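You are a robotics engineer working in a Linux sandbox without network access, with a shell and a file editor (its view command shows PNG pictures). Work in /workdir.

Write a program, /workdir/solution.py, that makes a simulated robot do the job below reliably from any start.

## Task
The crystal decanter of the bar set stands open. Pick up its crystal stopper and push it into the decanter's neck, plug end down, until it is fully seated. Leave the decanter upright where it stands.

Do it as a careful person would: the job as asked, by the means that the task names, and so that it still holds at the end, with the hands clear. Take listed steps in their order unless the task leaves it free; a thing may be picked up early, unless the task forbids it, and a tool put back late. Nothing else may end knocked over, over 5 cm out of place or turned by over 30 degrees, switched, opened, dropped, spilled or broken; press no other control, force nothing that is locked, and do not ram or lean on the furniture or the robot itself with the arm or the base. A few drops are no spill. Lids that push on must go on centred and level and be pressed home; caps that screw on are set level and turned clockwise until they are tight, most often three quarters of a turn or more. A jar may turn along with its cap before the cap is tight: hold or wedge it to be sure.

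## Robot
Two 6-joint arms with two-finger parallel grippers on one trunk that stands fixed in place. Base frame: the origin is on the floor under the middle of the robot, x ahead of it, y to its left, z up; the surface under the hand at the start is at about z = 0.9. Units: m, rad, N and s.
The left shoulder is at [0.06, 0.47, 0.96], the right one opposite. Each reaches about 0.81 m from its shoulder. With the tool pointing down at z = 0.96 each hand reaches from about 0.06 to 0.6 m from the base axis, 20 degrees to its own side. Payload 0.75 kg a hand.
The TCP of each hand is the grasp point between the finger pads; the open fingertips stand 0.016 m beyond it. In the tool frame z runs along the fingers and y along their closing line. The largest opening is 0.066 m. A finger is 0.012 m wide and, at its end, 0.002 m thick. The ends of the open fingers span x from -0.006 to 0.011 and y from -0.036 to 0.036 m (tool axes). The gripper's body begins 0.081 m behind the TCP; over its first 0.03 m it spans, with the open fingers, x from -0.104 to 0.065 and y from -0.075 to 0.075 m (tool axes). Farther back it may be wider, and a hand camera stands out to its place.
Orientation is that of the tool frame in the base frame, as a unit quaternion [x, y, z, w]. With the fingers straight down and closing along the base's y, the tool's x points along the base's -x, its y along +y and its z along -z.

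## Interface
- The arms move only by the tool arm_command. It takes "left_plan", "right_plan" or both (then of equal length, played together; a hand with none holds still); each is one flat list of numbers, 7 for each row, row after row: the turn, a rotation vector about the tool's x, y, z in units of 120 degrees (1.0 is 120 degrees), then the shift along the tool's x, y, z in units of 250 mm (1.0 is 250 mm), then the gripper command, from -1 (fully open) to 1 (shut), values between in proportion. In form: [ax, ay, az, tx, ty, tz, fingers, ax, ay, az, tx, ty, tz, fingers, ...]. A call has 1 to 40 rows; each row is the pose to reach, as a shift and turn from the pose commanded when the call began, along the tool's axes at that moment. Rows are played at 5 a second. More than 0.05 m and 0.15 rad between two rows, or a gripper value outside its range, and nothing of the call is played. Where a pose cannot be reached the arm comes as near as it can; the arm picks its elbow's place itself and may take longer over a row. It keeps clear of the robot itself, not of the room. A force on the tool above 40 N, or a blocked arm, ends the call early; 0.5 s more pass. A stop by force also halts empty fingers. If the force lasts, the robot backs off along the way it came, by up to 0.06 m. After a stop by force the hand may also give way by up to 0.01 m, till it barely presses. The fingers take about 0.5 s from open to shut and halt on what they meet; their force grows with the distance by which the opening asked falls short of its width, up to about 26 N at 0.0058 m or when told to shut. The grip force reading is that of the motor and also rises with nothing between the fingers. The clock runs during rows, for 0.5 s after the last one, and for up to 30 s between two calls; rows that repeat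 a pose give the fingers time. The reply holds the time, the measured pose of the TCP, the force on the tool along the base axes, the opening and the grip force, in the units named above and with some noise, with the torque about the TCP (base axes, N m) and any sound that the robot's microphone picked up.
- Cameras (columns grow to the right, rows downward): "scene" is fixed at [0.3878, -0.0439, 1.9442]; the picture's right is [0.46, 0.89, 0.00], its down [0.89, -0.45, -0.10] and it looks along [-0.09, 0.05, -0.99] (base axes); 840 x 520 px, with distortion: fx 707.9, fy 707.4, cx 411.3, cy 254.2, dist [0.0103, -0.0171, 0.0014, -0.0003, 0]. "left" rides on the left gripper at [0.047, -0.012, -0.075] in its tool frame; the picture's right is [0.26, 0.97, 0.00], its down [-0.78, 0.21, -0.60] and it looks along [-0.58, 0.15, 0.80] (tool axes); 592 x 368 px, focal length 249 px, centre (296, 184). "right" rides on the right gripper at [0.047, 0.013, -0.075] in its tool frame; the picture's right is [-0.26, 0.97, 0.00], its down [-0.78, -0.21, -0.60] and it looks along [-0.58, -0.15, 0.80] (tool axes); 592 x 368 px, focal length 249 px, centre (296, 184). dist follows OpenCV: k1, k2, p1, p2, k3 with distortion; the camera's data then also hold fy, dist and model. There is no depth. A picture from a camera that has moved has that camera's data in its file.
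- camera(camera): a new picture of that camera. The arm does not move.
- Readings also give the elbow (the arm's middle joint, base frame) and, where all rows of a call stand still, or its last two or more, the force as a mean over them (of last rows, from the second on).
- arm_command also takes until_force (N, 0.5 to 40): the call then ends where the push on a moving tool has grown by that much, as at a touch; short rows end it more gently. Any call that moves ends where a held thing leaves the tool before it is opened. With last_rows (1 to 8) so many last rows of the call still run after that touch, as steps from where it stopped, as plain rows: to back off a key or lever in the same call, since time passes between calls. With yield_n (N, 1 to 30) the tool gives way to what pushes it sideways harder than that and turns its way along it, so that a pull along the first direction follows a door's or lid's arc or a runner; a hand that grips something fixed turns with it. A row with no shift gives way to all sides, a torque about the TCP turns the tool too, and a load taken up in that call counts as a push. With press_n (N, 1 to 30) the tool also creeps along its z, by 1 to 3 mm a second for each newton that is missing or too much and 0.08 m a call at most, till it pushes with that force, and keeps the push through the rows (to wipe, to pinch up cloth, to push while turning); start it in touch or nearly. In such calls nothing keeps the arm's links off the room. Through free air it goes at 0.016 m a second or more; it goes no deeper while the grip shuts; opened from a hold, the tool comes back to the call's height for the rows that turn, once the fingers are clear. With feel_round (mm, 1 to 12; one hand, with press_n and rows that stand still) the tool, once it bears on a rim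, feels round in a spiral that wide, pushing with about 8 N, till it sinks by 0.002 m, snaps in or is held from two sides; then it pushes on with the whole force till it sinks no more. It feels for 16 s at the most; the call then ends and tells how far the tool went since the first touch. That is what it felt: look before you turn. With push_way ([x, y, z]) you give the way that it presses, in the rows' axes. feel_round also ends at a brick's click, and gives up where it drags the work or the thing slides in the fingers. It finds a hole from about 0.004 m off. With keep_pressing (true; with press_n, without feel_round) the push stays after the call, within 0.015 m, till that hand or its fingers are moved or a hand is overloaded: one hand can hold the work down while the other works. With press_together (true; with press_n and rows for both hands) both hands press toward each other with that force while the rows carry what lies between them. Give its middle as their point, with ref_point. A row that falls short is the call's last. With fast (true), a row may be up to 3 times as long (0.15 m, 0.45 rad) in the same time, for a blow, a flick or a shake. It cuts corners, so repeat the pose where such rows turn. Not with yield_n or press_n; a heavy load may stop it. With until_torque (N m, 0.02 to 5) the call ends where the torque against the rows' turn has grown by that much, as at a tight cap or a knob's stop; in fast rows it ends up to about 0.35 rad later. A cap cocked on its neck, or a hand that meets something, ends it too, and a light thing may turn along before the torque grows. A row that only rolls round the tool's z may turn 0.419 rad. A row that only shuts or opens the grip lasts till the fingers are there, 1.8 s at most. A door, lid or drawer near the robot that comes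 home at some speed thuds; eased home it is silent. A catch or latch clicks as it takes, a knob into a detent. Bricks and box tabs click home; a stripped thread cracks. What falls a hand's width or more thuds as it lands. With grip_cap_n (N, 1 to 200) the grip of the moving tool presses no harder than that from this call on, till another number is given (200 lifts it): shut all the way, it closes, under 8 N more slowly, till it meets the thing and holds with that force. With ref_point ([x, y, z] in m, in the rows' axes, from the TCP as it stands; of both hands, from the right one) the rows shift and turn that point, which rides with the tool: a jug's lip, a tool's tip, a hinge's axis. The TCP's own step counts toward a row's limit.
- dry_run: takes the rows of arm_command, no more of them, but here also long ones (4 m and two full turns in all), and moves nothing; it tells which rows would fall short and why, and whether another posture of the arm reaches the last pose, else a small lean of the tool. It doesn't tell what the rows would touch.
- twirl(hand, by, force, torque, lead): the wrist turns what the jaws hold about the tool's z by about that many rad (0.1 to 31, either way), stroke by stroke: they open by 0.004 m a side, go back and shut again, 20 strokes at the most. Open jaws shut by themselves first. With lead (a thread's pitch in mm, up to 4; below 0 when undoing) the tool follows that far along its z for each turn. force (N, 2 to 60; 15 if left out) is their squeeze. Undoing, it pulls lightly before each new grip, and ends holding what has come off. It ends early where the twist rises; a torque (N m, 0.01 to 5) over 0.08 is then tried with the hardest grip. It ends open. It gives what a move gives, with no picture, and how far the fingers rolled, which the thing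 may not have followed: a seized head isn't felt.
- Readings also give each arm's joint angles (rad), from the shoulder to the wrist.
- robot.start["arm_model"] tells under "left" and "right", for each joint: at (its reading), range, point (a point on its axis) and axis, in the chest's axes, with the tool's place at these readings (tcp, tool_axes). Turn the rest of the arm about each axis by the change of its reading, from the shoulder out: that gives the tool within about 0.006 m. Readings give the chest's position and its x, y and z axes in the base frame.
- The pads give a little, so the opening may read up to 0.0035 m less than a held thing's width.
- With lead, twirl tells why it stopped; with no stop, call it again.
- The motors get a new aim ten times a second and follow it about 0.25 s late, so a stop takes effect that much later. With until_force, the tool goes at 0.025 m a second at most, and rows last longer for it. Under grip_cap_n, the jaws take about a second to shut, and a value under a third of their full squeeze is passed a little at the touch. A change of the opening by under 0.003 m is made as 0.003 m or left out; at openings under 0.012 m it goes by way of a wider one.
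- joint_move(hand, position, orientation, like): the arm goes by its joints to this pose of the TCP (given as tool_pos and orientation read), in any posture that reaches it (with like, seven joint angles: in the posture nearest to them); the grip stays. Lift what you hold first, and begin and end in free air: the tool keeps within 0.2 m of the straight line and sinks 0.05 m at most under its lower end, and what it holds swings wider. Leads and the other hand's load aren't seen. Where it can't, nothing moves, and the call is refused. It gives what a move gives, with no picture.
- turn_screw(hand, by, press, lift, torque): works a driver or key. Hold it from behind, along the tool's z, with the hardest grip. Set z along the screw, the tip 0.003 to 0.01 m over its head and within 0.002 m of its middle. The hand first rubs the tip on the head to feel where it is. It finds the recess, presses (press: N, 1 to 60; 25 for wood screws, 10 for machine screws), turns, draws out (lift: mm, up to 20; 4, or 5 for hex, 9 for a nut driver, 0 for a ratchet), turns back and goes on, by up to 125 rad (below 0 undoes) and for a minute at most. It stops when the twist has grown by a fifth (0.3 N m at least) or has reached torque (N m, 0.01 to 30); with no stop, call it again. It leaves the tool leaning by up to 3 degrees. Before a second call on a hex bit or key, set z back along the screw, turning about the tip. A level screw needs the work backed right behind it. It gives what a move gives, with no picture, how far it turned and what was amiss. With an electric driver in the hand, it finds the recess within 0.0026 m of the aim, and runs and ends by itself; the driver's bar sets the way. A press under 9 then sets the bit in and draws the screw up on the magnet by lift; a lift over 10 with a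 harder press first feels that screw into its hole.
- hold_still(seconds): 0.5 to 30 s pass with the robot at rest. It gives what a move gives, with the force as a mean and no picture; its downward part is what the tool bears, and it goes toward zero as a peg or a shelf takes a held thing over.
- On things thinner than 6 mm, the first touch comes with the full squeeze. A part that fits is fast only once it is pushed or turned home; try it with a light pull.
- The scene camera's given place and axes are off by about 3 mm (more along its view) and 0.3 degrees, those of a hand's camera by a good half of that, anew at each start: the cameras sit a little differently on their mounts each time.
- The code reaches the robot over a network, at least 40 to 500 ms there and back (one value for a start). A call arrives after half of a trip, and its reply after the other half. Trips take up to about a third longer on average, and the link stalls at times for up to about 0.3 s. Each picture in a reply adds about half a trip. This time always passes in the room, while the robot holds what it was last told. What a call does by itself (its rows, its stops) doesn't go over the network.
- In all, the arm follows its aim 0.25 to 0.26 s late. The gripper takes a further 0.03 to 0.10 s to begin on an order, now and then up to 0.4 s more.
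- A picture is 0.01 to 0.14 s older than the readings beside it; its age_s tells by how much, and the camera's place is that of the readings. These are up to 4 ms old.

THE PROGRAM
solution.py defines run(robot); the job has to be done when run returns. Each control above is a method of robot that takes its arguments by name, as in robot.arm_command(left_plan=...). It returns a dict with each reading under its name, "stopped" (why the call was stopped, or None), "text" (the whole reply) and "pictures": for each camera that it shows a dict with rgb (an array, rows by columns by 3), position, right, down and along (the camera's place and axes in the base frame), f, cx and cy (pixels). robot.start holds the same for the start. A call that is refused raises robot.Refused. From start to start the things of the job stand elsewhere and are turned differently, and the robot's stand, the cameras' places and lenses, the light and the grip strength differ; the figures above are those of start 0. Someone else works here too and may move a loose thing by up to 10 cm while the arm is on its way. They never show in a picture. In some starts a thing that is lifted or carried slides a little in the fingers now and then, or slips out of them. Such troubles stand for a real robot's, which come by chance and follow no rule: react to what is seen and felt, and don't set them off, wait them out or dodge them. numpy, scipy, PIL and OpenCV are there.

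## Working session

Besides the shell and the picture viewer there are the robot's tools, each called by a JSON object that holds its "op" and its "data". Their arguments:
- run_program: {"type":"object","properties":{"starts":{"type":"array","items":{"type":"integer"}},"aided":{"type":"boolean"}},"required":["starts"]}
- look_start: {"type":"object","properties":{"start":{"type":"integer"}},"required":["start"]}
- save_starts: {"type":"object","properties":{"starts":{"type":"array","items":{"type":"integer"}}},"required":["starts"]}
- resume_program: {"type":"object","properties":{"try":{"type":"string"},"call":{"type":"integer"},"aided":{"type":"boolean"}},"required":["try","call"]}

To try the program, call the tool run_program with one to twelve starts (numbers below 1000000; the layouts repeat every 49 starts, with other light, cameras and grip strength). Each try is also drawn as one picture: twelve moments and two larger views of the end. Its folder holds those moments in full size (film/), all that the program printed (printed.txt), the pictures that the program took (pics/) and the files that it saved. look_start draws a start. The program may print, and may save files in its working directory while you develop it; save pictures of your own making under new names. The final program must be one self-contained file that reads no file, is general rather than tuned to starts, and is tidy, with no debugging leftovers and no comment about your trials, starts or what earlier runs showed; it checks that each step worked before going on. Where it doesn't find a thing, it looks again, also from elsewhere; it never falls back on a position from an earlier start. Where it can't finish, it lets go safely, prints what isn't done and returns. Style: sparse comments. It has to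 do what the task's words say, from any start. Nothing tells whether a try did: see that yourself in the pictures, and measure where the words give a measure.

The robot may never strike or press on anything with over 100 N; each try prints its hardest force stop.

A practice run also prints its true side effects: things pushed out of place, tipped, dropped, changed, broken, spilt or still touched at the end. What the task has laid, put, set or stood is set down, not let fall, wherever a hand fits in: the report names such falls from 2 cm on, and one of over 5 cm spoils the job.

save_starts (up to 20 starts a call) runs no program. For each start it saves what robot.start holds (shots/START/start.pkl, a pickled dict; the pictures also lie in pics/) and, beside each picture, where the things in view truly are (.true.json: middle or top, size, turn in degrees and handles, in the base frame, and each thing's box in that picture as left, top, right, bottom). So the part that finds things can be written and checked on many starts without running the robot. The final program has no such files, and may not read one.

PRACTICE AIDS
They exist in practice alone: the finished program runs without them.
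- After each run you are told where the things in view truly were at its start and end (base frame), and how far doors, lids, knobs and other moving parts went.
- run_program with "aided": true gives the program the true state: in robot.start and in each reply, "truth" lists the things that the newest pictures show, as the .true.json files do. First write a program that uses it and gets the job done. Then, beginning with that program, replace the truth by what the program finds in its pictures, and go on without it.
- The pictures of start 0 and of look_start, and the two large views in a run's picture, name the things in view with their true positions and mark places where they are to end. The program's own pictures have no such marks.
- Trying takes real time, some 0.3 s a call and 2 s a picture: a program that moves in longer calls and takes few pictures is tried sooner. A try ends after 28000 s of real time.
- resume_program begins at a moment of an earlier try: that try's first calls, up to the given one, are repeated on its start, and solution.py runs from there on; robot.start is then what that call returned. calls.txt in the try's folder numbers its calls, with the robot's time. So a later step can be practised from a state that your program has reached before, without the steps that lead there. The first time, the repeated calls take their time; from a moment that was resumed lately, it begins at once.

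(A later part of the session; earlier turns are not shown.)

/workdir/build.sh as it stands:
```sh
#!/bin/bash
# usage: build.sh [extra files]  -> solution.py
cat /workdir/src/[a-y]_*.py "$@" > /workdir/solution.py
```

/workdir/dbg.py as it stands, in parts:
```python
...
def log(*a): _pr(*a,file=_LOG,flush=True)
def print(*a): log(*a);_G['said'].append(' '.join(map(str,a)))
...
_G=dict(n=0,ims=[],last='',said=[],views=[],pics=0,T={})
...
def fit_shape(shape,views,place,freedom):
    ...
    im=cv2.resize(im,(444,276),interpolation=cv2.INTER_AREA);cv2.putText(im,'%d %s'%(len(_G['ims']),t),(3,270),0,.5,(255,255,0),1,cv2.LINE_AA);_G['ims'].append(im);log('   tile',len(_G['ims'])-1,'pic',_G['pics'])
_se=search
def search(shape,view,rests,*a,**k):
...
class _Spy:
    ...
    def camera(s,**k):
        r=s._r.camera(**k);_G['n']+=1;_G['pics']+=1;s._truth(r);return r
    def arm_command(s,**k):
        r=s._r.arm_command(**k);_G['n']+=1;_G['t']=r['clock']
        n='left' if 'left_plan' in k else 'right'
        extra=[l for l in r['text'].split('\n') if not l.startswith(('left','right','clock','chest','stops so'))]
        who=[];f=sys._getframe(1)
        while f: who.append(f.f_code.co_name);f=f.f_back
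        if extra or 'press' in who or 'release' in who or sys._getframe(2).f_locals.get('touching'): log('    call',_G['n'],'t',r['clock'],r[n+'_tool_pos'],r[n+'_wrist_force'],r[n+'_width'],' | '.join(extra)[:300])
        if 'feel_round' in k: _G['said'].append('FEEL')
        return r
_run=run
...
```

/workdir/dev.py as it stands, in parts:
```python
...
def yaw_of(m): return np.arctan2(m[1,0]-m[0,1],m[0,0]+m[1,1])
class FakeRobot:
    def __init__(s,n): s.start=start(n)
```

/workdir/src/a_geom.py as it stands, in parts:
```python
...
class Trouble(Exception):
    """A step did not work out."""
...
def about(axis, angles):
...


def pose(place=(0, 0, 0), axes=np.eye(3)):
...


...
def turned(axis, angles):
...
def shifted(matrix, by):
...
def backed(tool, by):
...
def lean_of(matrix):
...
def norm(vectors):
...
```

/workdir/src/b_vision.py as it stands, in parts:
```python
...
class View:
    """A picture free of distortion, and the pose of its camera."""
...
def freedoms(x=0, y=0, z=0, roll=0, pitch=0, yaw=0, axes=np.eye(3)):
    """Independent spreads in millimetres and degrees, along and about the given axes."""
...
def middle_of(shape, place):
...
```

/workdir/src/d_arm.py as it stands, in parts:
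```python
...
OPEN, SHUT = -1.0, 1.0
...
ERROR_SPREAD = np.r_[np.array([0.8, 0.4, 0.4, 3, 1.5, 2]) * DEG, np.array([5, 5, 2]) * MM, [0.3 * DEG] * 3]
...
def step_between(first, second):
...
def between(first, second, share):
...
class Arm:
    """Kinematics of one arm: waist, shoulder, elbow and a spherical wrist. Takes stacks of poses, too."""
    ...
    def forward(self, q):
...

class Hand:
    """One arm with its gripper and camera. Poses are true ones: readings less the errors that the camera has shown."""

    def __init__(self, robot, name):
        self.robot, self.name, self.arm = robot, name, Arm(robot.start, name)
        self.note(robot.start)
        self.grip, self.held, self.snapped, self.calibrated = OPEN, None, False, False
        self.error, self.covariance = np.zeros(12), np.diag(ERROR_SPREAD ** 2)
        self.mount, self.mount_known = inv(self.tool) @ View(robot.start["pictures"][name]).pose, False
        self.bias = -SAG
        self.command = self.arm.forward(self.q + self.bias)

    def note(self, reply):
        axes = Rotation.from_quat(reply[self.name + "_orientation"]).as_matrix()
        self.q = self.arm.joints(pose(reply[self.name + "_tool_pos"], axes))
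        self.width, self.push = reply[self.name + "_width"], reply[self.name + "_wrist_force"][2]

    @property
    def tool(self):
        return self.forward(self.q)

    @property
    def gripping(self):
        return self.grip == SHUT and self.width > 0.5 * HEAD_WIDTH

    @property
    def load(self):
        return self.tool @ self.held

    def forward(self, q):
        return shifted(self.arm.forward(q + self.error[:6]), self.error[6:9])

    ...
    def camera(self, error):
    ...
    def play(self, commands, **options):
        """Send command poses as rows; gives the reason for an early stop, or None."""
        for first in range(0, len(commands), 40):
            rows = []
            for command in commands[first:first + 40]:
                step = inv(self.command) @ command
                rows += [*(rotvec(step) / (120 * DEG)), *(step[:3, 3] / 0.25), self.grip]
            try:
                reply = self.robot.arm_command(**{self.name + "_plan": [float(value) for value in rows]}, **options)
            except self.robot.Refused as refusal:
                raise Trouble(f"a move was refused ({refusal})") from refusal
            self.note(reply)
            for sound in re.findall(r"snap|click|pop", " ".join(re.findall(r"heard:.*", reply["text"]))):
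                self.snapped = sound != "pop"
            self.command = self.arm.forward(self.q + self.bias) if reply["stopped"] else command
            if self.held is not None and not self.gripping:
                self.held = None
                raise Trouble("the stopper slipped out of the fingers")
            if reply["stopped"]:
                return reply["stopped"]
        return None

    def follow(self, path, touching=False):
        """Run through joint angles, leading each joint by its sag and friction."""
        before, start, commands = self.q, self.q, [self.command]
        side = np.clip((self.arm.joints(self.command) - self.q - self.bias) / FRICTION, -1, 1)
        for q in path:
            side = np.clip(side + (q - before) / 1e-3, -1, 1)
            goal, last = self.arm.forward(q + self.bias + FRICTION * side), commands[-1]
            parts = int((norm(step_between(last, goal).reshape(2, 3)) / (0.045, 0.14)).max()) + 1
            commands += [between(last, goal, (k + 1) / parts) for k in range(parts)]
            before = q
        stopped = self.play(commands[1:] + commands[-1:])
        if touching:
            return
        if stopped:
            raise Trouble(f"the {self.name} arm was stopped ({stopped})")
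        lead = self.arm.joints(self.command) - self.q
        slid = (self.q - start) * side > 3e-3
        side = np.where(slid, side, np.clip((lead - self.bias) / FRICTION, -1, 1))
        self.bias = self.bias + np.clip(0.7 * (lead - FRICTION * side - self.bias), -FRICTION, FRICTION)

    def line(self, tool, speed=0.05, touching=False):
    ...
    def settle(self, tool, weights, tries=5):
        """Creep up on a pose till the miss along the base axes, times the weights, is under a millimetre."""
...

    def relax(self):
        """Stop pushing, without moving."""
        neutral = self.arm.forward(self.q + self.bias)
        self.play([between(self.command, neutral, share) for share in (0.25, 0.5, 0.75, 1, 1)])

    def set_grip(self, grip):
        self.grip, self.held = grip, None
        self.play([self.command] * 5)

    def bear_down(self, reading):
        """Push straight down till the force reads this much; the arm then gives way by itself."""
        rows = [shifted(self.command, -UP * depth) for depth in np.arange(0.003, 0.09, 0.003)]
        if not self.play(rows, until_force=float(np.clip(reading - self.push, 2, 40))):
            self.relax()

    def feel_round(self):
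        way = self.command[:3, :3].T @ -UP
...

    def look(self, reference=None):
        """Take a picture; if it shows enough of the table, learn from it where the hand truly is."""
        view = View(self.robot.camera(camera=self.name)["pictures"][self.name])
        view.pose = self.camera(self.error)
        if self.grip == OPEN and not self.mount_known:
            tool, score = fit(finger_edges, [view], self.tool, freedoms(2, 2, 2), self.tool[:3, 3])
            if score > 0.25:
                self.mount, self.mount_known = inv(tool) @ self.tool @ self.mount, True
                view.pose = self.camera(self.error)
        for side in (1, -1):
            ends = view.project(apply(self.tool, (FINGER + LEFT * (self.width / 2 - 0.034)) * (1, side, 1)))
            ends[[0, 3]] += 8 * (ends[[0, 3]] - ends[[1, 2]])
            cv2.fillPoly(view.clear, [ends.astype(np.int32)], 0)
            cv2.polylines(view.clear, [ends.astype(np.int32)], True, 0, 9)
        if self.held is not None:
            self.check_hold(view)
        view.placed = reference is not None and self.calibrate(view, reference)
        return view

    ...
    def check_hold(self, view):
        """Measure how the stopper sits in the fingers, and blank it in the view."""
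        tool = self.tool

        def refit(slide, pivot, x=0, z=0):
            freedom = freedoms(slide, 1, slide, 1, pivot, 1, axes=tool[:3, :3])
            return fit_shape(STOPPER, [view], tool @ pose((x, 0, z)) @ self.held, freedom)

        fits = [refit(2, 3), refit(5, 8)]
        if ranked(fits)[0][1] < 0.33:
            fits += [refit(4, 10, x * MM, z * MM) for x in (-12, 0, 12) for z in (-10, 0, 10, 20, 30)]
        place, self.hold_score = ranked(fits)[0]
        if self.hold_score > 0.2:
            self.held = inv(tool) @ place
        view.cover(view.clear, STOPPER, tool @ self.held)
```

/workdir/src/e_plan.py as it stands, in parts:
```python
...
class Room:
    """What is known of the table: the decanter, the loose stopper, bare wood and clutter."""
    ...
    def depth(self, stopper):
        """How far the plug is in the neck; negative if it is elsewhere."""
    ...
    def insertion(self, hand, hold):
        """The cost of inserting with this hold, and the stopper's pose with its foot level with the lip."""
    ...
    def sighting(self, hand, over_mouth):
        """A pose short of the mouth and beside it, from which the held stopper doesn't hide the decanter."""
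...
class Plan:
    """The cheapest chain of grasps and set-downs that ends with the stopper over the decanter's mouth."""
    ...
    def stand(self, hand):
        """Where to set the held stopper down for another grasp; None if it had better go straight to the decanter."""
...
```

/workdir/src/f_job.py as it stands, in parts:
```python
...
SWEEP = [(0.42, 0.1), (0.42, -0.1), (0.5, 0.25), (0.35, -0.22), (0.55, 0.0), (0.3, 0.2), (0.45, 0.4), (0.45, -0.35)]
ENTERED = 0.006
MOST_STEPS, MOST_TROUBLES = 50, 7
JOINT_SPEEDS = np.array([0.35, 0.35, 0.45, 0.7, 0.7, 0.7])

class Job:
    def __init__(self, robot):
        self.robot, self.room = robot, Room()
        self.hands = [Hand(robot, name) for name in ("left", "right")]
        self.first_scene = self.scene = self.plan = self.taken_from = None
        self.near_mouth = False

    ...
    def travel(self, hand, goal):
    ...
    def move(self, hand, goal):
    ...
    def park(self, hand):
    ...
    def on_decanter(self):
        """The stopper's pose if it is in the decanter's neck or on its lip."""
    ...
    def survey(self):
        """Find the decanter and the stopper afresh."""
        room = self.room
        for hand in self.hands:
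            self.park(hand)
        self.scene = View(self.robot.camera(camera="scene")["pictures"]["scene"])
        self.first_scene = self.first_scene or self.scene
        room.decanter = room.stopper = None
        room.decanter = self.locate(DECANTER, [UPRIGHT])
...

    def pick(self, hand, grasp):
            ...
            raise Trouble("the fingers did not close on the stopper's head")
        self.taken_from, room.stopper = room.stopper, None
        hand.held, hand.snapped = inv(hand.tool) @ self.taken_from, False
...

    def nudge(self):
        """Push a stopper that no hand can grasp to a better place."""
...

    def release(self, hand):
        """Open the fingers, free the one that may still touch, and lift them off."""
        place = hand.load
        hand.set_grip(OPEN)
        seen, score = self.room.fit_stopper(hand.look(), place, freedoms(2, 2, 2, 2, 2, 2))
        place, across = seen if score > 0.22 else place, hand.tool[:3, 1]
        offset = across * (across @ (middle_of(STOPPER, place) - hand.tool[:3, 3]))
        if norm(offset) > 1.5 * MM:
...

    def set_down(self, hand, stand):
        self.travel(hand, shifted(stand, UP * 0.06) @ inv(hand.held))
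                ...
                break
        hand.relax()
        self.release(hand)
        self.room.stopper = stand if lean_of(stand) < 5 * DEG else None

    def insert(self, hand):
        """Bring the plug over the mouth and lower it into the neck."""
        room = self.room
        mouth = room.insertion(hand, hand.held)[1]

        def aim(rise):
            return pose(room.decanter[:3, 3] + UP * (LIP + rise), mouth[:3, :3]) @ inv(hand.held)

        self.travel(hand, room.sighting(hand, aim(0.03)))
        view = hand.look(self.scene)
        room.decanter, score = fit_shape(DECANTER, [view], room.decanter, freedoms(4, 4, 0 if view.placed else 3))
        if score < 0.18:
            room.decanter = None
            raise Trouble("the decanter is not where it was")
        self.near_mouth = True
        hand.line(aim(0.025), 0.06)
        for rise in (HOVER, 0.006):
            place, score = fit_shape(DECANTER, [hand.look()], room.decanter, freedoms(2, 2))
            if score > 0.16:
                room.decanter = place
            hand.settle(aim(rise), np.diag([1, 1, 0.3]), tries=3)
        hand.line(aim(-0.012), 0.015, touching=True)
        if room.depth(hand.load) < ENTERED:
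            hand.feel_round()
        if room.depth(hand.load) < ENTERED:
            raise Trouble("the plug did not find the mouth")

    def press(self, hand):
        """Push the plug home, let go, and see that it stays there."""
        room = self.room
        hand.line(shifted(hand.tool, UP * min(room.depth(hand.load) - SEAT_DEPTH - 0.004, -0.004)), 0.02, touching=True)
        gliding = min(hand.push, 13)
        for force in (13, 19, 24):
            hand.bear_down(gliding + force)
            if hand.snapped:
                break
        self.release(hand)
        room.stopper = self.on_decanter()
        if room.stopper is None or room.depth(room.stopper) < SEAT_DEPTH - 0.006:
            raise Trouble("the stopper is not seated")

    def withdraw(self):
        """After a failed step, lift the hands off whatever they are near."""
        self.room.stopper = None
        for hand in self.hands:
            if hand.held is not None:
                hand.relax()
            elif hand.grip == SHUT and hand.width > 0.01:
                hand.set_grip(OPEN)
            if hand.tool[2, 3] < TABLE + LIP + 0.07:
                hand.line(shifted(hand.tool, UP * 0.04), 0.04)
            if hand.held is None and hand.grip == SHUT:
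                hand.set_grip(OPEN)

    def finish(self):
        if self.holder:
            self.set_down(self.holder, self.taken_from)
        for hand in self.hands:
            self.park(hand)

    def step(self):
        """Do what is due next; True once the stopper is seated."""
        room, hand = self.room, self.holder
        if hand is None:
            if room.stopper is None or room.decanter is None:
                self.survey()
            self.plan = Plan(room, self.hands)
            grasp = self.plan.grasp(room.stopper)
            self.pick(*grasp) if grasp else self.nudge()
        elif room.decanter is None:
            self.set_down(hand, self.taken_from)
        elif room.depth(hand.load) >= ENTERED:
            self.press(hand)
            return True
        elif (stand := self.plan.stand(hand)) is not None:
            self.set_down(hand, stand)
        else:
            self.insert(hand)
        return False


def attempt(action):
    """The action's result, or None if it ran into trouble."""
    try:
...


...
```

```bash
cd /workdir && for s in 23; do echo "#### $s"; awk '/^== insert/{buf=""} {buf=buf"\n"$0} END{print buf}' runs/023_start$s/log.txt | cut -c1-230; done; cat > ins.py <<'E'
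import sys,glob,re,pickle,numpy as np
np.set_printoptions(precision=1,suppress=True)
num=lambda s:np.array([float(x) for x in re.findall(r'-?\d+\.?\d*',s)])
for d in sorted(sum([glob.glob('runs/%s_start*'%a) for a in sys.argv[1:]],[])):
    T=open(d+'/log.txt').read()
    for b in re.findall(r'== insert.*?(?=\n==|\Z)',T,re.S):
        L=b.split('\n');F=[l for l in L if 'fit insert' in l];S=[l for l in L if l.startswith('  settle')];C=[l for l in L if l.startswith('    call')];TR=[l for l in L if 'TRUE' in l]
        if len(F)<3 or not C: continue
        t=re.findall(r'\[.*?\]',TR[-1]) if TR else []
        H=[l for l in L if 'held' in l and 'look' in l]
        e=''
        if len(t)==2:
            tr=(num(t[0])-num(t[1]))[:2]*1000;me=(num(re.findall(r'\[.*?\]',H[-1])[-1])-num(re.findall(r'\[.*?\]',F[-1])[0]))[:2];e='err %s'%(me-tr)
        print(d[5:],L[0].split()[-1],' '.join(f.split()[3]+str(num(re.findall(r'\[.*?\]',f)[1])[:2]) for f in F),e,num(S[-1])[1:4],'FEEL' if 'since' in b else '')
E
python ins.py 022 023
```

```text
#### 23

== insert t 104.3 call 44 right
    TRUE sto [0.362, -0.033, 1.15] y148.0 t20 dec [0.472, -0.02, 0.994] y15.0 t0
  look right placed [-0.1 -0.   0.4  0.  -0.  -0.2] held 0.36 d [-0.2  0.2  0.2] [ 0.  -0.1 -0.3] at [ 359.   -43.6 1120. ]
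   tile 12 pic 15
  fit insert D 0.36 [475.1 -20.6 900. ] d [-0.4  0.3  0.   0.   0.   0. ]
   tile 13 pic 15
    TRUE sto [0.472, -0.021, 1.153] y140.0 t1 dec [0.472, -0.02, 0.994] y15.0 t0
  look right - [0. 0. 0. 0. 0. 0.] held 0.36 d [ 0.2  0.1 -0. ] [ 0.1 -0.1 -0.3] at [ 474.4  -21.8 1122.2]
   tile 14 pic 16
  fit insert D 0.24 [476.3 -20.2 900. ] d [1.3 0.4 0.  0.  0.  0. ]
   tile 15 pic 16
  settle 3 [ 1.6 -0.7 -0.2 -0.   0.4  0.1]
    TRUE sto [0.474, -0.019, 1.128] y139.0 t4 dec [0.472, -0.02, 0.994] y15.0 t0
  look right - [0. 0. 0. 0. 0. 0.] held 0.34 d [ 1.7 -0.3  1.3] [-0.2 -4.   0.3] at [ 477.9  -19.2 1097.8]
   tile 16 pic 17
  fit insert D 0.33 [476.1 -20.1 900. ] d [-0.2  0.   0.   0.   0.   0. ]
   tile 17 pic 17
  settle 1 [0.3 0.1 0.8 0.1 0.2 0.4]
    call 54 t 120.8 [0.4727, -0.0194, 1.1385] [15.4, 16.2, 12.9] 0.0606 
    call 55 t 124.4 [0.4706, -0.0222, 1.1184] [-0.8, -1.9, -0.8] 0.0606 the right tool went since the first touch: [-0.002, -0.0028, -0.0203] | stopped in row 15 (right hand): it sank and bears again, or is held from two sides; th
== press t 124.4 call 55 right
    call 56 t 125.9 [0.4708, -0.0223, 1.1183] [12.7, 12.8, 10.4] 0.0606 
    call 57 t 129.5 [0.4686, -0.0246, 1.1165] [-2.2, -3.3, -4.4] 0.0606 heard: snap | stopped in row 15 (right hand): the force on the tool changed by as much as was asked; the commanded pose now lies on the row's line, as far alo
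    call 58 t 131.6 [0.4685, -0.0246, 1.1164] [2.4, 3.7, 2.0] 0.0661 
    TRUE sto [0.472, -0.02, 1.099] y139.0 t0 dec [0.472, -0.02, 0.994] y14.0 t0
  look right - [0. 0. 0. 0. 0. 0.]
  fit release S 0.29 [ 477.8  -17.6 1070.3] d [ 1.9  2.2  2.5 -1.4  0.1  0.9]
   tile 18 pic 18
    call 60 t 134.1 [0.4698, -0.0262, 1.1531] [-11.7, -14.6, -10.0] 0.0661 
    call 61 t 136.0 [0.4544, -0.042, 1.1692] [12.1, 14.3, 7.0] 0.0661 
== on_decanter t 136.0 call 61
    call 62 t 138.5 [0.3716, -0.1324, 1.1966] [10.0, 8.5, 5.4] 0.0661 
  look right NOT PLACED [0. 0. 0. 0. 0. 0.]
    call 64 t 140.9 [0.3413, -0.1626, 1.2354] [2.0, 0.5, -7.3] 0.0661 
  look right NOT PLACED [0. 0. 0. 0. 0. 0.]
  on_decanter 0.33 gl 1.00 depth 19.3 lean 0.3 [ 476.1  -20.  1069.7   -0.    -0.3   47.5]
   tile 19 pic 20
The stopper is seated.
022_start11 right 0.28[-0.6 -1.3] 0.27[1.  1.5] 0.39[ 0.1 -0. ] err [-0.5 -0.1] [ 2.1 -1.7  1.8] 
022_start12 left 0.31[-0.2  1.9] 0.21[-0.1 -0.5] 0.31[-0.5  0.4] err [ 0.2 -0.3] [-0.5 -1.  -0.2] 
022_start13 left 0.27[-1.1  1.5] 0.14[-0.5 -0.5] 0.25[ 0.5 -0.2] err [-0.3 -0. ] [-2.7  0.5 -4.5] 
022_start14 left 0.36[-0.5  0.8] 0.15[ 0.4 -1. ] 0.21[ 0.5 -0.9] err [ 1.4 -0.8] [-3.4  0.6 -3.4] 
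022_start16 right 0.19[-0.3  0.3] 0.38[1.7 1.7] 0.48[0.8 0.5] err [-1.6 -0.8] [-0.7 -0.3 -0.4] 
022_start17 left 0.22[-0.   0.8] 0.32[-0.4 -0.2] 0.38[ 0.3 -0.4] err [-1.   0.8] [ 1.1 -0.3  0.8] 
022_start18 left 0.33[-0.8  1.8] 0.21[-0.9 -0.2] 0.37[ 1.4 -0.4] err [1.2 0.2] [ 0.1 -0.6 -0.8] 
022_start2 right 0.31[-1.5 -1.3] 0.30[0.3 1. ] 0.44[1.2 0.8] err [-2.  -0.8] [0.3 0.  0.3] 
022_start5 left 0.21[-1.1  1.1] 0.22[-0.  -0.4] 0.39[ 0.7 -0.6] err [-0.1 -0.6] [-0.8  0.2 -0.7] 
022_start7 right 0.35[ 0.9 -2.3] 0.22[-0.5 -2.4] 0.36[1.5 0.4] err [-0.1  0.2] [-1.   0.6 -0.8] 
022_start9 left 0.29[-0.6  1.2] 0.22[-1.4 -0.7] 0.28[0.1 0.3] err [0.1 0.3] [-1.   0.4 -0.4] 
023_start15 left 0.34[-0.2 -1.5] 0.25[0.8 1. ] 0.40[ 0.4 -0.6] err [-0.3  1. ] [-0.1 -0.9 -0.4] 
023_start16 right 0.42[1.3 3.4] 0.25[-1.6 -1.2] 0.38[-0.  -0.2] err [1.  1.2] [ 0.1 -0.7  0.5] 
023_start17 left 0.42[-0.2 -0.3] 0.25[-0.7  0.5] 0.37[ 0.3 -0.3] err [-0.1  0.4] [ 0.5 -1.7  0.2] 
023_start19 left 0.44[-0.6  1.8] 0.12[-1.2  0.7] 0.18[-2.3  1.8] err [ 2.2 -1.8] [3.4 0.5 1.6] FEEL
023_start19 left 0.40[ 2.6 -3.7] 0.34[ 1.1 -0.5] 0.25[-0.4  0.4] err [-8.1 13.5] [ 3.7 -2.5  1.4] 
023_start19 right 0.29[-0.9 -0.3] 0.31[1.8 0.5] 0.31[-0.1 -0.2] err [-0.7 -1. ] [ 1.1  0.6 -0.7] FEEL
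023_start20 left 0.41[-1.5 -0.2] 0.21[4.1 0.1] 0.40[-3.3  1.1] err [-0.6  0.7] [ 1.6 -0.2  1.3] 
023_start22 right 0.41[0.3 0.4] 0.32[-1.4  0. ] 0.28[ 0.9 -0.1] err [0.6 0.7] [0.5 0.8 0.3] 
023_start23 right 0.36[-0.4  0.3] 0.24[1.3 0.4] 0.33[-0.2  0. ] err [-0.2 -0.1] [0.3 0.1 0.8] FEEL
023_start24 right 0.37[ 0.2 -0.1] 0.37[-0.4 -0.5] 0.36[-0.4  0.2] err [ 0.9 -0.5] [ 1.2 -0.6 -0.9] 
```

```bash
cd /workdir && rm -rf src_v2 && cp -r src src_v2 && python - <<'E'
import re
def sub(f,a,b,n=1):
    s=open(f).read();assert s.count(a)>=1,(f,a);assert n==0 or s.count(a)==n,(f,a,s.count(a));open(f,'w').write(s.replace(a,b))
A='src/d_arm.py'
sub(A,'''class Hand:
    """One arm with its gripper and camera. Poses are true ones: readings less the errors that the camera has shown."""

    def __init__(self, robot, name):
        self.robot, self.name, self.arm = robot, name, Arm(robot.start, name)
        self.note(robot.start)
        self.grip, self.held, self.snapped, self.calibrated = OPEN, None, False, False
        self.error, self.covariance = np.zeros(12), np.diag(ERROR_SPREAD ** 2)
        self.mount, self.mount_known = inv(self.tool) @ View(robot.start["pictures"][name]).pose, False
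''','''class Link:
    """The robot's controls and its ear: the plug snaps as it goes home and pops as it comes loose."""

    def __init__(self, robot):
        self.robot, self.start, self.snapped = robot, robot.start, False

    def call(self, control, **arguments):
        try:
            reply = getattr(self.robot, control)(**arguments)
        except self.robot.Refused as refusal:
            raise Trouble(f"a call was refused ({refusal})") from refusal
        for sound in re.findall(r"snap|click|pop", " ".join(re.findall(r"heard:.*", reply["text"]))):
            self.snapped = sound != "pop"
        return reply

    def view(self, camera):
        return View(self.call("camera", camera=camera)["pictures"][camera])


class Hand:
    """One arm with its gripper and camera. Poses are readings less the errors that the camera has shown."""

    def __init__(self, link, name):
        self.link, self.name, self.arm = link, name, Arm(link.start, name)
        self.note(link.start)
        self.grip, self.held, self.hold_seen, self.calibrated = OPEN, None, False, False
        self.error, self.covariance = np.zeros(12), np.diag(ERROR_SPREAD ** 2)
        self.mount, self.mount_known = inv(self.tool) @ View(link.start["pictures"][name]).pose, False
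''')
sub(A,'''        self.command = self.arm.forward(self.q + self.bias)

    def note''','''        self.command = self.neutral

    def note''')
sub(A,'''    @property
    def gripping(self):''','''    @property
    def neutral(self):
        """The command under which the arm would rest where it is."""
        return self.arm.forward(self.q + self.bias)

    @property
    def gripping(self):''')
s=open(A).read()
a=s.index("            try:\n                reply = self.robot.arm_command");b=s.index("        return None\n\n    def follow")
s=s[:a]+'''            reply = self.link.call("arm_command", **{self.name + "_plan": np.array(rows).tolist()}, **options)
            self.note(reply)
            stopped = reply["stopped"] or ("out of reach" if "out of reach" in reply["text"] else None)
            self.command = self.neutral if stopped else command
            if self.held is not None and not self.gripping:
                self.held = None
                raise Trouble("the stopper slipped out of the fingers")
            if stopped:
                return stopped
'''+s[b:]
a=s.index("    def relax(self):");b=s.index("    def look(self")
s=s[:a]+'''    def relax(self):
        """Stop pushing, without moving."""
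        self.play([between(self.command, self.neutral, share) for share in (0.25, 0.5, 0.75, 1, 1)])

    def set_grip(self, grip):
        self.grip, self.held = grip, None
        self.play([self.command] * 5)

    def bear_down(self, reading):
        """Push straight down till the force reads this much; the arm then gives way along the same line."""
        start = self.command
        rows = [shifted(start, -UP * depth) for depth in np.arange(0.003, 0.075, 0.003)]
        if self.play(rows, until_force=float(np.clip(reading - self.push, 2, 40))):
            self.command = shifted(start, UP * (self.command - start)[2, 3])

'''+s[b:]
open(A,'w').write(s)
sub(A,'''        if stopped:
            raise Trouble(f"the {self.name} arm was stopped ({stopped})")
''','''        if stopped or norm(step_between(self.command, self.neutral)[:3]) > 0.04:
            self.command = self.neutral
            raise Trouble(f"the {self.name} arm did not get there ({stopped or 'it lags behind'})")
''')
sub(A,'''View(self.robot.camera(camera=self.name)["pictures"][self.name])''','self.link.view(self.name)')
sub(A,'''        def refit(slide, pivot, x=0, z=0):
            freedom = freedoms(slide, 1, slide, 1, pivot, 1, axes=tool[:3, :3])
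            return fit_shape(STOPPER, [view], tool @ pose((x, 0, z)) @ self.held, freedom)
''','''        def refit(slide, pivot, x=0, z=0, angle=0):
            place = tool @ pose((x * MM, 0, z * MM)) @ turned(LEFT, angle * DEG) @ self.held
            return fit_shape(STOPPER, [view], place, freedoms(slide, 1, slide, 1, pivot, 1, axes=tool[:3, :3]))
''')
sub(A,'''            fits += [refit(4, 10, x * MM, z * MM) for x in (-12, 0, 12) for z in (-10, 0, 10, 20, 30)]
        place, self.hold_score = ranked(fits)[0]
        if self.hold_score > 0.2:
''','''            fits += [refit(4, 10, x, z) for x in (-12, 0, 12) for z in (-10, 0, 10, 20, 30)]
            fits += [refit(6, 8, angle=angle) for angle in (-60, -40, -20, 20, 40, 60)]
        place, score = ranked(fits)[0]
        self.hold_seen = score > 0.21
        if self.hold_seen:
''')
J='src/f_job.py'
sub(J,'''        self.robot, self.room = robot, Room()
        self.hands = [Hand(robot, name) for name in ("left", "right")]''','''        self.link, self.room = Link(robot), Room()
        self.hands = [Hand(self.link, name) for name in ("left", "right")]''')
sub(J,'''View(self.robot.camera(camera="scene")["pictures"]["scene"])''','self.link.view("scene")')
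s=open(J).read()
a=s.index("        self.taken_from, room.stopper = room.stopper, None");b=s.index("    def nudge(self)")
s=s[:a]+'''        place, room.stopper = room.stopper, None
        hand.held, self.near_mouth = inv(hand.tool) @ place, room.depth(place) > -0.005
        if not self.near_mouth:
            self.taken_from = place
        before = middle_of(STOPPER, hand.held)
        hand.line(shifted(hand.tool, UP * (0.06 if self.near_mouth else 0.04)))
        hand.look()
        if norm(middle_of(STOPPER, hand.held) - before) > 0.012 and not self.near_mouth:
            self.set_down(hand, place)
            raise Trouble("the stopper slid in the fingers")

'''+s[b:]
a=s.index("    def release(self, hand):");b=s.index("    def set_down(self")
s=s[:a]+'''    def release(self, hand):
        hand.relax()
        hand.set_grip(OPEN)
        hand.line(shifted(hand.tool, UP * 0.04), 0.04)
        hand.line(backed(hand.tool, 0.03))

'''+s[b:]
s=s.replace('''        hand.relax()
        self.release(hand)
        self.room.stopper = stand if lean_of(stand) < 5 * DEG else None
''','''        self.release(hand)
        self.room.stopper = stand if hand.hold_seen and lean_of(stand) < 5 * DEG else None
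''')
a=s.index("    def insert(self, hand):");b=s.index("    def withdraw(self)")
s=s[:a]+'''    def insert(self, hand):
        """Bring the plug over the mouth and lower it gently into the neck."""
        room = self.room
        mouth = room.insertion(hand, hand.held)[1]

        def aim(rise, offset=0):
            return pose(room.decanter[:3, 3] + UP * (LIP + rise) + offset, mouth[:3, :3]) @ inv(hand.held)

        def line_up(rise, offset=0):
            place, score = fit_shape(DECANTER, [hand.look()], room.decanter, freedoms(2, 2))
            if not hand.hold_seen:
                raise Trouble("the stopper sits askew in the fingers")
            if score > 0.2:
                room.decanter = place
            hand.settle(aim(rise, offset), np.diag([1, 1, 0.3]), tries=3)

        self.travel(hand, room.sighting(hand, aim(0.03)))
        view = hand.look(self.scene)
        room.decanter, score = fit_shape(DECANTER, [view], room.decanter, freedoms(4, 4, 0 if view.placed else 3))
        if score < 0.18:
            room.decanter = None
            raise Trouble("the decanter is not where it was")
        self.near_mouth = True
        self.move(hand, aim(0.027))
        line_up(HOVER)
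        for offset in PROBES:
            line_up(0.006, offset)
            for _ in range(2):
                hand.line(aim(-0.012, offset), 0.015, touching=True)
                if room.depth(hand.load) >= ENTERED:
                    return
            hand.line(aim(HOVER), 0.03)
        raise Trouble("the plug did not find the mouth")

    def press(self, hand):
        """Push the plug home till it snaps, let go, and look at it."""
        room = self.room
        hand.line(shifted(hand.tool, UP * min(room.depth(hand.load) - SEAT_DEPTH - 0.004, -0.004)), 0.02, touching=True)
        gliding = min(hand.push, 13)
        for force in (13, 18, 22):
            hand.bear_down(gliding + force)
            if self.link.snapped or room.depth(hand.load) > SEAT_DEPTH + 0.007:
                break
        if not self.link.snapped:
            raise Trouble("the plug did not snap home")
        self.release(hand)
        room.stopper = self.on_decanter()

'''+s[b:]
a=s.index("    def withdraw(self)");b=s.index("def attempt(action)")
s=s[:a]+'''    def withdraw(self):
        """After a failed step, lift the hands off whatever they are near."""
        self.room.stopper = None
        for hand in self.hands:
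            if hand.held is not None:
                hand.relax()
            elif hand.grip == SHUT and hand.width > 0.01:
                hand.set_grip(OPEN)
            if hand.tool[2, 3] < TABLE + LIP + 0.07:
                hand.line(shifted(hand.tool, UP * 0.05), 0.04)
            if hand.held is None and hand.grip == SHUT:
                hand.set_grip(OPEN)

    def finish(self):
        if self.holder:
            self.set_down(self.holder, self.taken_from)
        for hand in self.hands:
            self.park(hand)

    def step(self):
        """Do what is due next; True once the stopper is seated."""
        room, hand = self.room, self.holder
        if hand is None:
            if room.stopper is None or room.decanter is None:
                self.survey()
            if self.link.snapped and room.depth(room.stopper) > SEAT_DEPTH - 0.008:
                return True
            self.plan = Plan(room, self.hands)
            grasp = self.plan.grasp(room.stopper)
            self.pick(*grasp) if grasp else self.nudge()
        elif room.decanter is None or not hand.hold_seen:
            self.set_down(hand, self.taken_from)
        elif (stand := self.plan.stand(hand)) is not None:
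            self.set_down(hand, stand)
        else:
            self.insert(hand)
            self.press(hand)
        return False


'''+s[b:]
s=s.replace("ENTERED = 0.006\n","ENTERED = 0.006\nPROBES = [0, 0, *(about(UP, np.arange(0, 900, 144)[:5] * DEG) @ AHEAD * 0.003)]\n")
open(J,'w').write(s)

D='dbg.py'
s=open(D).read()
s=s.replace("self.hold_score","_G['hs']").replace("_se=search","""_rk=ranked
def ranked(f):
    R=_rk(f)
    if sys._getframe(1).f_code.co_name=='check_hold': _G['hs']=R[0][1]
    return R
_se=search""")
s=s.replace("'clock','chest','stops so'))]","'clock','chest','stops so')) or 'of reach' in l]")
s=s.replace("        r=s._r.camera(**k);","        r=s._r.camera(**k);'heard' in r['text'] and log('    camera',r['text'][-80:]);")
s=s.replace("        if 'feel_round' in k: _G['said'].append('FEEL')\n","        if 'insert' in who and sys._getframe(3).f_locals.get('touching'): _G['said'].append('v')\n        _G['said']+=re.findall('heard: (pop|thud)',r['text'])\n")
s=s.replace("sys._getframe(2).f_locals.get('touching'): log","sys._getframe(3).f_locals.get('touching'): log")
open(D,'w').write(s)
E
sed -i 's/class FakeRobot:/class FakeRobot:  # stands in for Link/' dev.py; ./build.sh dbg.py; python -m pyflakes solution.py 2>/dev/null | head; grep -n "hold_seen" src/*.py
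```

```text
src/d_arm.py:104:        self.grip, self.held, self.hold_seen, self.calibrated = OPEN, None, False, False
src/d_arm.py:262:        self.hold_seen = score > 0.21
src/d_arm.py:263:        if self.hold_seen:
src/f_job.py:157:        self.room.stopper = stand if hand.hold_seen and lean_of(stand) < 5 * DEG else None
src/f_job.py:169:            if not hand.hold_seen:
src/f_job.py:237:        elif room.decanter is None or not hand.hold_seen:
```

```bash
cd /workdir && python - <<'E'
f='src/f_job.py';s=open(f).read()
s=s.replace("        place, room.stopper = room.stopper, None\n","        place, room.stopper, self.link.snapped = room.stopper, None, False\n")
open(f,'w').write(s)
E
./build.sh dbg.py; timeout 500 python t10.py 0
```

```text
0 125 L180 y330  | l tilt 45 ease 0.36 -> (0.33 0.34 L102) tilt 33L90 | l tilt 30 ease 0.92 -> (0.34 0.09 L0) tilt 60 | r tilt 35 ease 0.46 => tilt 35 cost 0.2
0 89 L66 y101  NUDGE l c1011.7 tilt 0 0.2s !!
0 89 L56 y238  NUDGE l c1002.5 tilt 40 0.2s !!
6 149 L180 y228  | r tilt 45 ease 0.57 -> (0.32 -0.23 L102) tilt 33L90 | r tilt 35 ease 0.97 => tilt 55 cost 1.5
6 100 L66 y262  NUDGE l c1002.6 tilt 20 0.2s !!
6 109 L56 y48  | l tilt 37 ease 0.40 => tilt 35 cost 0.5
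12 129 L180 y225  | r tilt 45 ease 0.51 -> (0.38 -0.23 L102) tilt 33L66 | r tilt 26 ease 0.90 => tilt 40 cost 0.3
12 125 L66 y273  NUDGE l c9.9 tilt 40 0.2s d158 NUDGE l c15.2 tilt 40 0.1s d196 NUDGE l c20.1 tilt 40 0.1s d245 NUDGE l c1014.4 tilt 0 0.1s !!
12 112 L56 y103  | r tilt 36 ease 0.43 => tilt 45 cost 0.3
18 93 L180 y274  | r tilt 50 ease 0.69 -> (0.38 -0.23 L102) tilt 28L66 | r tilt 26 ease 0.90 => tilt 40 cost 0.3
18 173 L66 y46  | r tilt 11 ease 0.42 => tilt 55 cost 1.5
18 127 L56 y264  | l tilt 40 ease 0.70 -> (0.43 0.15 L0) tilt 65 | l tilt 45 ease 0.59 => tilt 45 cost 0.4
24 135 L180 y194  | l tilt 45 ease 0.53 -> (0.45 0.37 L102) tilt 33L66 | l tilt 26 ease 0.83 -> (0.40 0.12 L0) tilt 40 | r tilt 45 ease 0.33 => tilt 45 cost 0.3
24 124 L66 y338  NUDGE r c1.9 tilt 40 0.2s d157 | r tilt 21 ease 0.38 => tilt 45 cost 0.3
24 145 L56 y234  | l tilt 36 ease 0.57 -> (0.40 0.12 L0) tilt 40 | r tilt 45 ease 0.33 => tilt 45 cost 0.3
30 109 L180 y207  NUDGE l c1005.2 tilt 0 0.2s !!
30 88 L66 y90  | l tilt 56 ease 0.54 -> (0.40 0.12 L0) tilt 10 | r tilt 45 ease 0.33 => tilt 45 cost 0.3
30 88 L56 y24  NUDGE r c1001.3 tilt 20 0.2s !!
36 100 L180 y21  | r tilt 45 ease 0.94 -> (0.33 -0.30 L102) tilt 33L66 | r tilt 21 ease 0.65 => tilt 45 cost 0.2
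36 100 L66 y178  NUDGE r c1000.5 tilt 20 0.2s !!
36 135 L56 y348  | l tilt 37 ease 0.48 => tilt 55 cost 1.8
42 109 L180 y292  | r tilt 45 ease 0.23 -> (0.30 0.07 L102) tilt 33L90 | l tilt 30 ease 0.54 -> (0.34 0.09 L0) tilt 60 | r tilt 35 ease 0.46 => tilt 35 cost 0.2
42 91 L66 y90  | l tilt 51 ease 0.51 -> (0.34 0.12 L0) tilt 15 | r tilt 40 ease 0.41 => tilt 40 cost 0.2
42 102 L56 y100  NUDGE l c1003.4 tilt 40 0.2s !!
48 89 L180 y144  NUDGE l c1002.8 tilt 0 0.2s !!
48 149 L66 y262  | r tilt 16 ease 0.67 => tilt 50 cost 0.7
48 95 L56 y150  | l tilt 46 ease 0.49 -> (0.37 0.48 L0) tilt 15 | l tilt 45 ease 0.52 => tilt 45 cost 0.4
```

{"op": "run_program", "data": {"starts": [19,25,26,27,28,29,30,31,32,33], "aided": true}}

```text
start 19: the program ran to its end; ended at 144 s after 59 calls; force stops 0; side effects: none; picture: runs/028_start19/film.png
truly, at the start (base frame, m): crystal decanter middle [0.377, -0.092, 0.994], turned -83.0 degrees; crystal stopper middle [0.43, 0.2, 0.932], turned -90.0 degrees; sticky notes middle [0.585, 0.405, 0.905], turned -108.0 degrees; felt buffing block middle [0.625, 0.515, 0.916], turned -15.0 degrees
truly, at the end (base frame, m): crystal decanter middle [0.377, -0.092, 0.994], turned -83.0 degrees; crystal stopper middle [0.377, -0.092, 1.099], turned -131.0 degrees; sticky notes middle [0.585, 0.405, 0.905], turned -108.0 degrees
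truly, parts that move: tablet lid turns from 0 (shut) to 126 (open) degrees: 126.5 at the start, 126.5 to 126.5 on the way, 126.5 at the end
sur; picL; setL; picR; insR; v; preR; on_; The stopper is seated. | ([0.377, -0.092, 1.099], 0)

start 25: the program ran to its end; ended at 188 s after 80 calls; force stops 0; side effects: none; picture: runs/028_start25/film.png
truly, at the start (base frame, m): crystal decanter middle [0.492, -0.063, 0.994], turned 159.0 degrees
truly, at the end (base frame, m): crystal decanter middle [0.492, -0.063, 0.994], turned 159.0 degrees
truly, parts that move: tablet lid turns from 0 (shut) to 126 (open) degrees: 126.5 at the start, 126.5 to 126.5 on the way, 126.5 at the end
sur; picL; Trouble: the stopper slipped out of the fingers.; sur; picL; setL; picR; insR; v; preR; on_; The stopper is seated. | ([0.492, -0.063, 1.099], 0)

start 26: the program ran to its end; ended at 190 s after 99 calls; force stops 0; side effects: none; picture: runs/028_start26/film.png
truly, at the start (base frame, m): crystal decanter middle [0.401, -0.005, 0.994], turned -142.0 degrees; felt buffing block middle [0.625, 0.415, 0.916], turned -15.0 degrees; sticky notes middle [0.585, 0.305, 0.905], turned -108.0 degrees; crystal stopper middle [0.43, 0.1, 0.932], turned -90.0 degrees
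truly, at the end (base frame, m): crystal decanter middle [0.401, -0.005, 0.994], turned -142.0 degrees; sticky notes middle [0.585, 0.305, 0.905], turned -108.0 degrees
truly, parts that move: tablet lid turns from 0 (shut) to 126 (open) degrees: 126.5 at the start, 126.5 to 126.5 on the way, 126.5 at the end
sur; picL; insL; v; preL; pop; on_; picR; Trouble: the left arm did not get there (it lags behind).; sur; on_; picL; insL; v; v; v; v; v; v; v; preL; on_; Trouble: the left arm did not get there (it lags behind).; The stopper is seated. | ([0.401, -0.005, 1.099], 0)

start 27: the program ran to its end; ended at 125 s after 62 calls; force stops 0; side effects: none; picture: runs/028_start27/film.png
truly, at the start (base frame, m): crystal decanter middle [0.422, -0.143, 0.994], turned -43.0 degrees; crystal stopper middle [0.48, 0.15, 0.932], turned -90.0 degrees
truly, at the end (base frame, m): crystal decanter middle [0.422, -0.143, 0.994], turned -43.0 degrees; crystal stopper middle [0.422, -0.143, 1.099], turned -140.0 degrees
truly, parts that move: tablet lid turns from 0 (shut) to 126 (open) degrees: 126.5 at the start, 126.5 to 126.5 on the way, 126.5 at the end
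sur; picL; setL; picR; insR; v; preR; on_; The stopper is seated. | ([0.422, -0.143, 1.099], 0)

start 28: the program ran to its end; ended at 206 s after 86 calls; force stops 0; side effects: none; picture: runs/028_start28/film.png
truly, at the start (base frame, m): crystal decanter middle [0.456, -0.03, 0.994], turned 134.0 degrees; crystal stopper middle [0.43, 0.15, 0.932], turned -90.0 degrees
truly, at the end (base frame, m): crystal decanter middle [0.456, -0.03, 0.994], turned 134.0 degrees; crystal stopper middle [0.36, 0.177, 0.924], turned -120.0 degrees
truly, parts that move: tablet lid turns from 0 (shut) to 126 (open) degrees: 126.5 at the start, 126.5 to 126.5 on the way, 126.5 at the end
sur; picL; insL; Trouble: the left arm did not get there (out of reach).; Trouble: the left arm is at the end of its reach.; setL; picR; Trouble: the stopper is not where it was.; sur; on_; picR; Trouble: the stopper is not where it was.; sur; on_; picR; Trouble: the stopper is not where it was.; sur; on_; picR; Trouble: the stopper is not where it was.; sur; on_; picR; Trouble: the stopper is not where it was.; sur; on_; picR; Trouble: the stopper is not where it was.; Not done: the stopper is not seated in the decanter. | ([0.36, 0.177, 0.924], 65)

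start 29: the program ran to its end; ended at 79 s after 38 calls; force stops 0; side effects: none; picture: runs/028_start29/film.png
truly, at the start (base frame, m): crystal decanter middle [0.436, 0.05, 0.994], turned 72.0 degrees; crystal stopper middle [0.48, 0.15, 0.932], turned -90.0 degrees
truly, at the end (base frame, m): crystal decanter middle [0.436, 0.05, 0.994], turned 72.0 degrees; crystal stopper middle [0.436, 0.05, 1.099], turned -50.0 degrees
truly, parts that move: tablet lid turns from 0 (shut) to 126 (open) degrees: 126.5 at the start, 126.5 to 126.5 on the way, 126.5 at the end
sur; picL; insL; v; preL; on_; The stopper is seated. | ([0.436, 0.05, 1.099], 0)

start 30: the program ran to its end; ended at 121 s after 61 calls; force stops 0; side effects: none; picture: runs/028_start30/film.png
truly, at the start (base frame, m): crystal decanter middle [0.439, -0.092, 0.994], turned -42.0 degrees; crystal stopper middle [0.48, 0.2, 0.932], turned -90.0 degrees; sticky notes middle [0.635, 0.405, 0.905], turned -108.0 degrees; felt buffing block middle [0.675, 0.515, 0.916], turned -15.0 degrees
truly, at the end (base frame, m): crystal decanter middle [0.439, -0.092, 0.994], turned -42.0 degrees; crystal stopper middle [0.439, -0.092, 1.099], turned -135.0 degrees
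truly, parts that move: tablet lid turns from 0 (shut) to 126 (open) degrees: 126.5 at the start, 126.5 to 126.5 on the way, 126.5 at the end
sur; picL; setL; picR; insR; v; preR; on_; The stopper is seated. | ([0.439, -0.092, 1.099], 0)

start 31: the program ran to its end; ended at 327 s after 142 calls; force stops 0; side effects: none; picture: runs/028_start31/film.png
truly, at the start (base frame, m): crystal decanter middle [0.503, -0.18, 0.994], turned 8.0 degrees; crystal stopper middle [0.48, 0.1, 0.932], turned -90.0 degrees
truly, at the end (base frame, m): crystal decanter middle [0.503, -0.18, 0.994], turned 8.0 degrees
truly, parts that move: tablet lid turns from 0 (shut) to 126 (open) degrees: 126.5 at the start, 126.5 to 126.5 on the way, 126.5 at the end
sur; picL; setL; picR; insR; v; preR; pop; on_; nud; Trouble: no hand can get at the stopper.; sur; on_; nud; Trouble: no hand can get at the stopper.; sur; on_; picR; Trouble: the right arm is at the end of its reach.; sur; on_; picR; Trouble: the right arm did not get there (out of reach).; sur; on_; nud; Trouble: no hand can get at the stopper.; sur; on_; nud; Trouble: no hand can get at the stopper.; sur; on_; picR; setR; picR; Trouble: the stopper is not where it was.; Not done: the stopper is not seated in the decanter. | ([0.486, 0.01, 0.932], 0)

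start 32: the program ran to its end; ended at 517 s after 235 calls; force stops 1, the hardest at 40 N; side effects: decanter/cap is still touched; picture: runs/028_start32/film.png
truly, at the start (base frame, m): crystal decanter middle [0.456, -0.205, 0.994], turned 5.0 degrees; felt buffing block middle [0.625, 0.415, 0.916], turned -15.0 degrees; sticky notes middle [0.585, 0.305, 0.905], turned -108.0 degrees; crystal stopper middle [0.43, 0.1, 0.932], turned -90.0 degrees
truly, at the end (base frame, m): crystal decanter middle [0.456, -0.204, 0.994], turned 4.0 degrees; crystal stopper middle [0.484, -0.158, 1.242], turned -155.0 degrees; leather coaster middle [0.68, -0.117, 0.911], turned -90.0 degrees; cut glass tumbler middle [0.678, -0.324, 0.958], turned -69.0 degrees; leather coaster middle [0.68, -0.325, 0.911], turned -90.0 degrees; cut glass tumbler middle [0.722, 0.051, 0.947], turned -82.0 degrees; leather bar mat middle [0.784, -0.221, 0.908], turned -90.0 degrees
truly, parts that move: tablet lid turns from 0 (shut) to 126 (open) degrees: 126.5 at the start, 126.5 to 126.5 on the way, 126.5 at the end
sur; picR; insR; v; preR; pop; on_; picR; setR; picR; Trouble: the stopper is not where it was.; sur; on_; picR; Trouble: the fingers did not close on the stopper's head.; sur; on_; nud; sur; on_; nud; sur; on_; picR; insR; v; preR; pop; on_; picR; setR; picR; Trouble: the stopper is not where it was.; Trouble: the right arm is at the end of its reach.; sur; on_; picR; insR; v; v; preR; Trouble: the plug did not snap home.; insR; Trouble: the stopper sits askew in the fingers.; setR; Trouble: the right arm did not get there (out of reach).; setR; Trouble: the right arm did not get there (out of reach).; setR; Trouble: the right arm did not get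 there (out of reach).; Not done: the stopper is not seated in the decanter. | ([0.472, -0.19, 1.204], 86)

start 33: the program ran to its end; ended at 117 s after 57 calls; force stops 0; side effects: none; picture: runs/028_start33/film.png
truly, at the start (base frame, m): crystal decanter middle [0.349, -0.157, 0.994], turned -65.0 degrees; sticky notes middle [0.535, 0.355, 0.905], turned -108.0 degrees; felt buffing block middle [0.575, 0.465, 0.916], turned -15.0 degrees; crystal stopper middle [0.38, 0.15, 0.932], turned -90.0 degrees; cut glass tumbler middle [0.628, -0.274, 0.958], turned -69.0 degrees; leather coaster middle [0.63, -0.275, 0.911], turned -90.0 degrees
truly, at the end (base frame, m): crystal decanter middle [0.349, -0.157, 0.994], turned -65.0 degrees; crystal stopper middle [0.349, -0.157, 1.099], turned -45.0 degrees; sticky notes middle [0.535, 0.355, 0.905], turned -108.0 degrees; felt buffing block middle [0.575, 0.465, 0.916], turned -15.0 degrees
truly, parts that move: tablet lid turns from 0 (shut) to 126 (open) degrees: 126.5 at the start, 126.5 to 126.5 on the way, 126.5 at the end
sur; picL; setL; picR; insR; v; preR; on_; The stopper is seated. | ([0.349, -0.157, 1.099], 0)
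```

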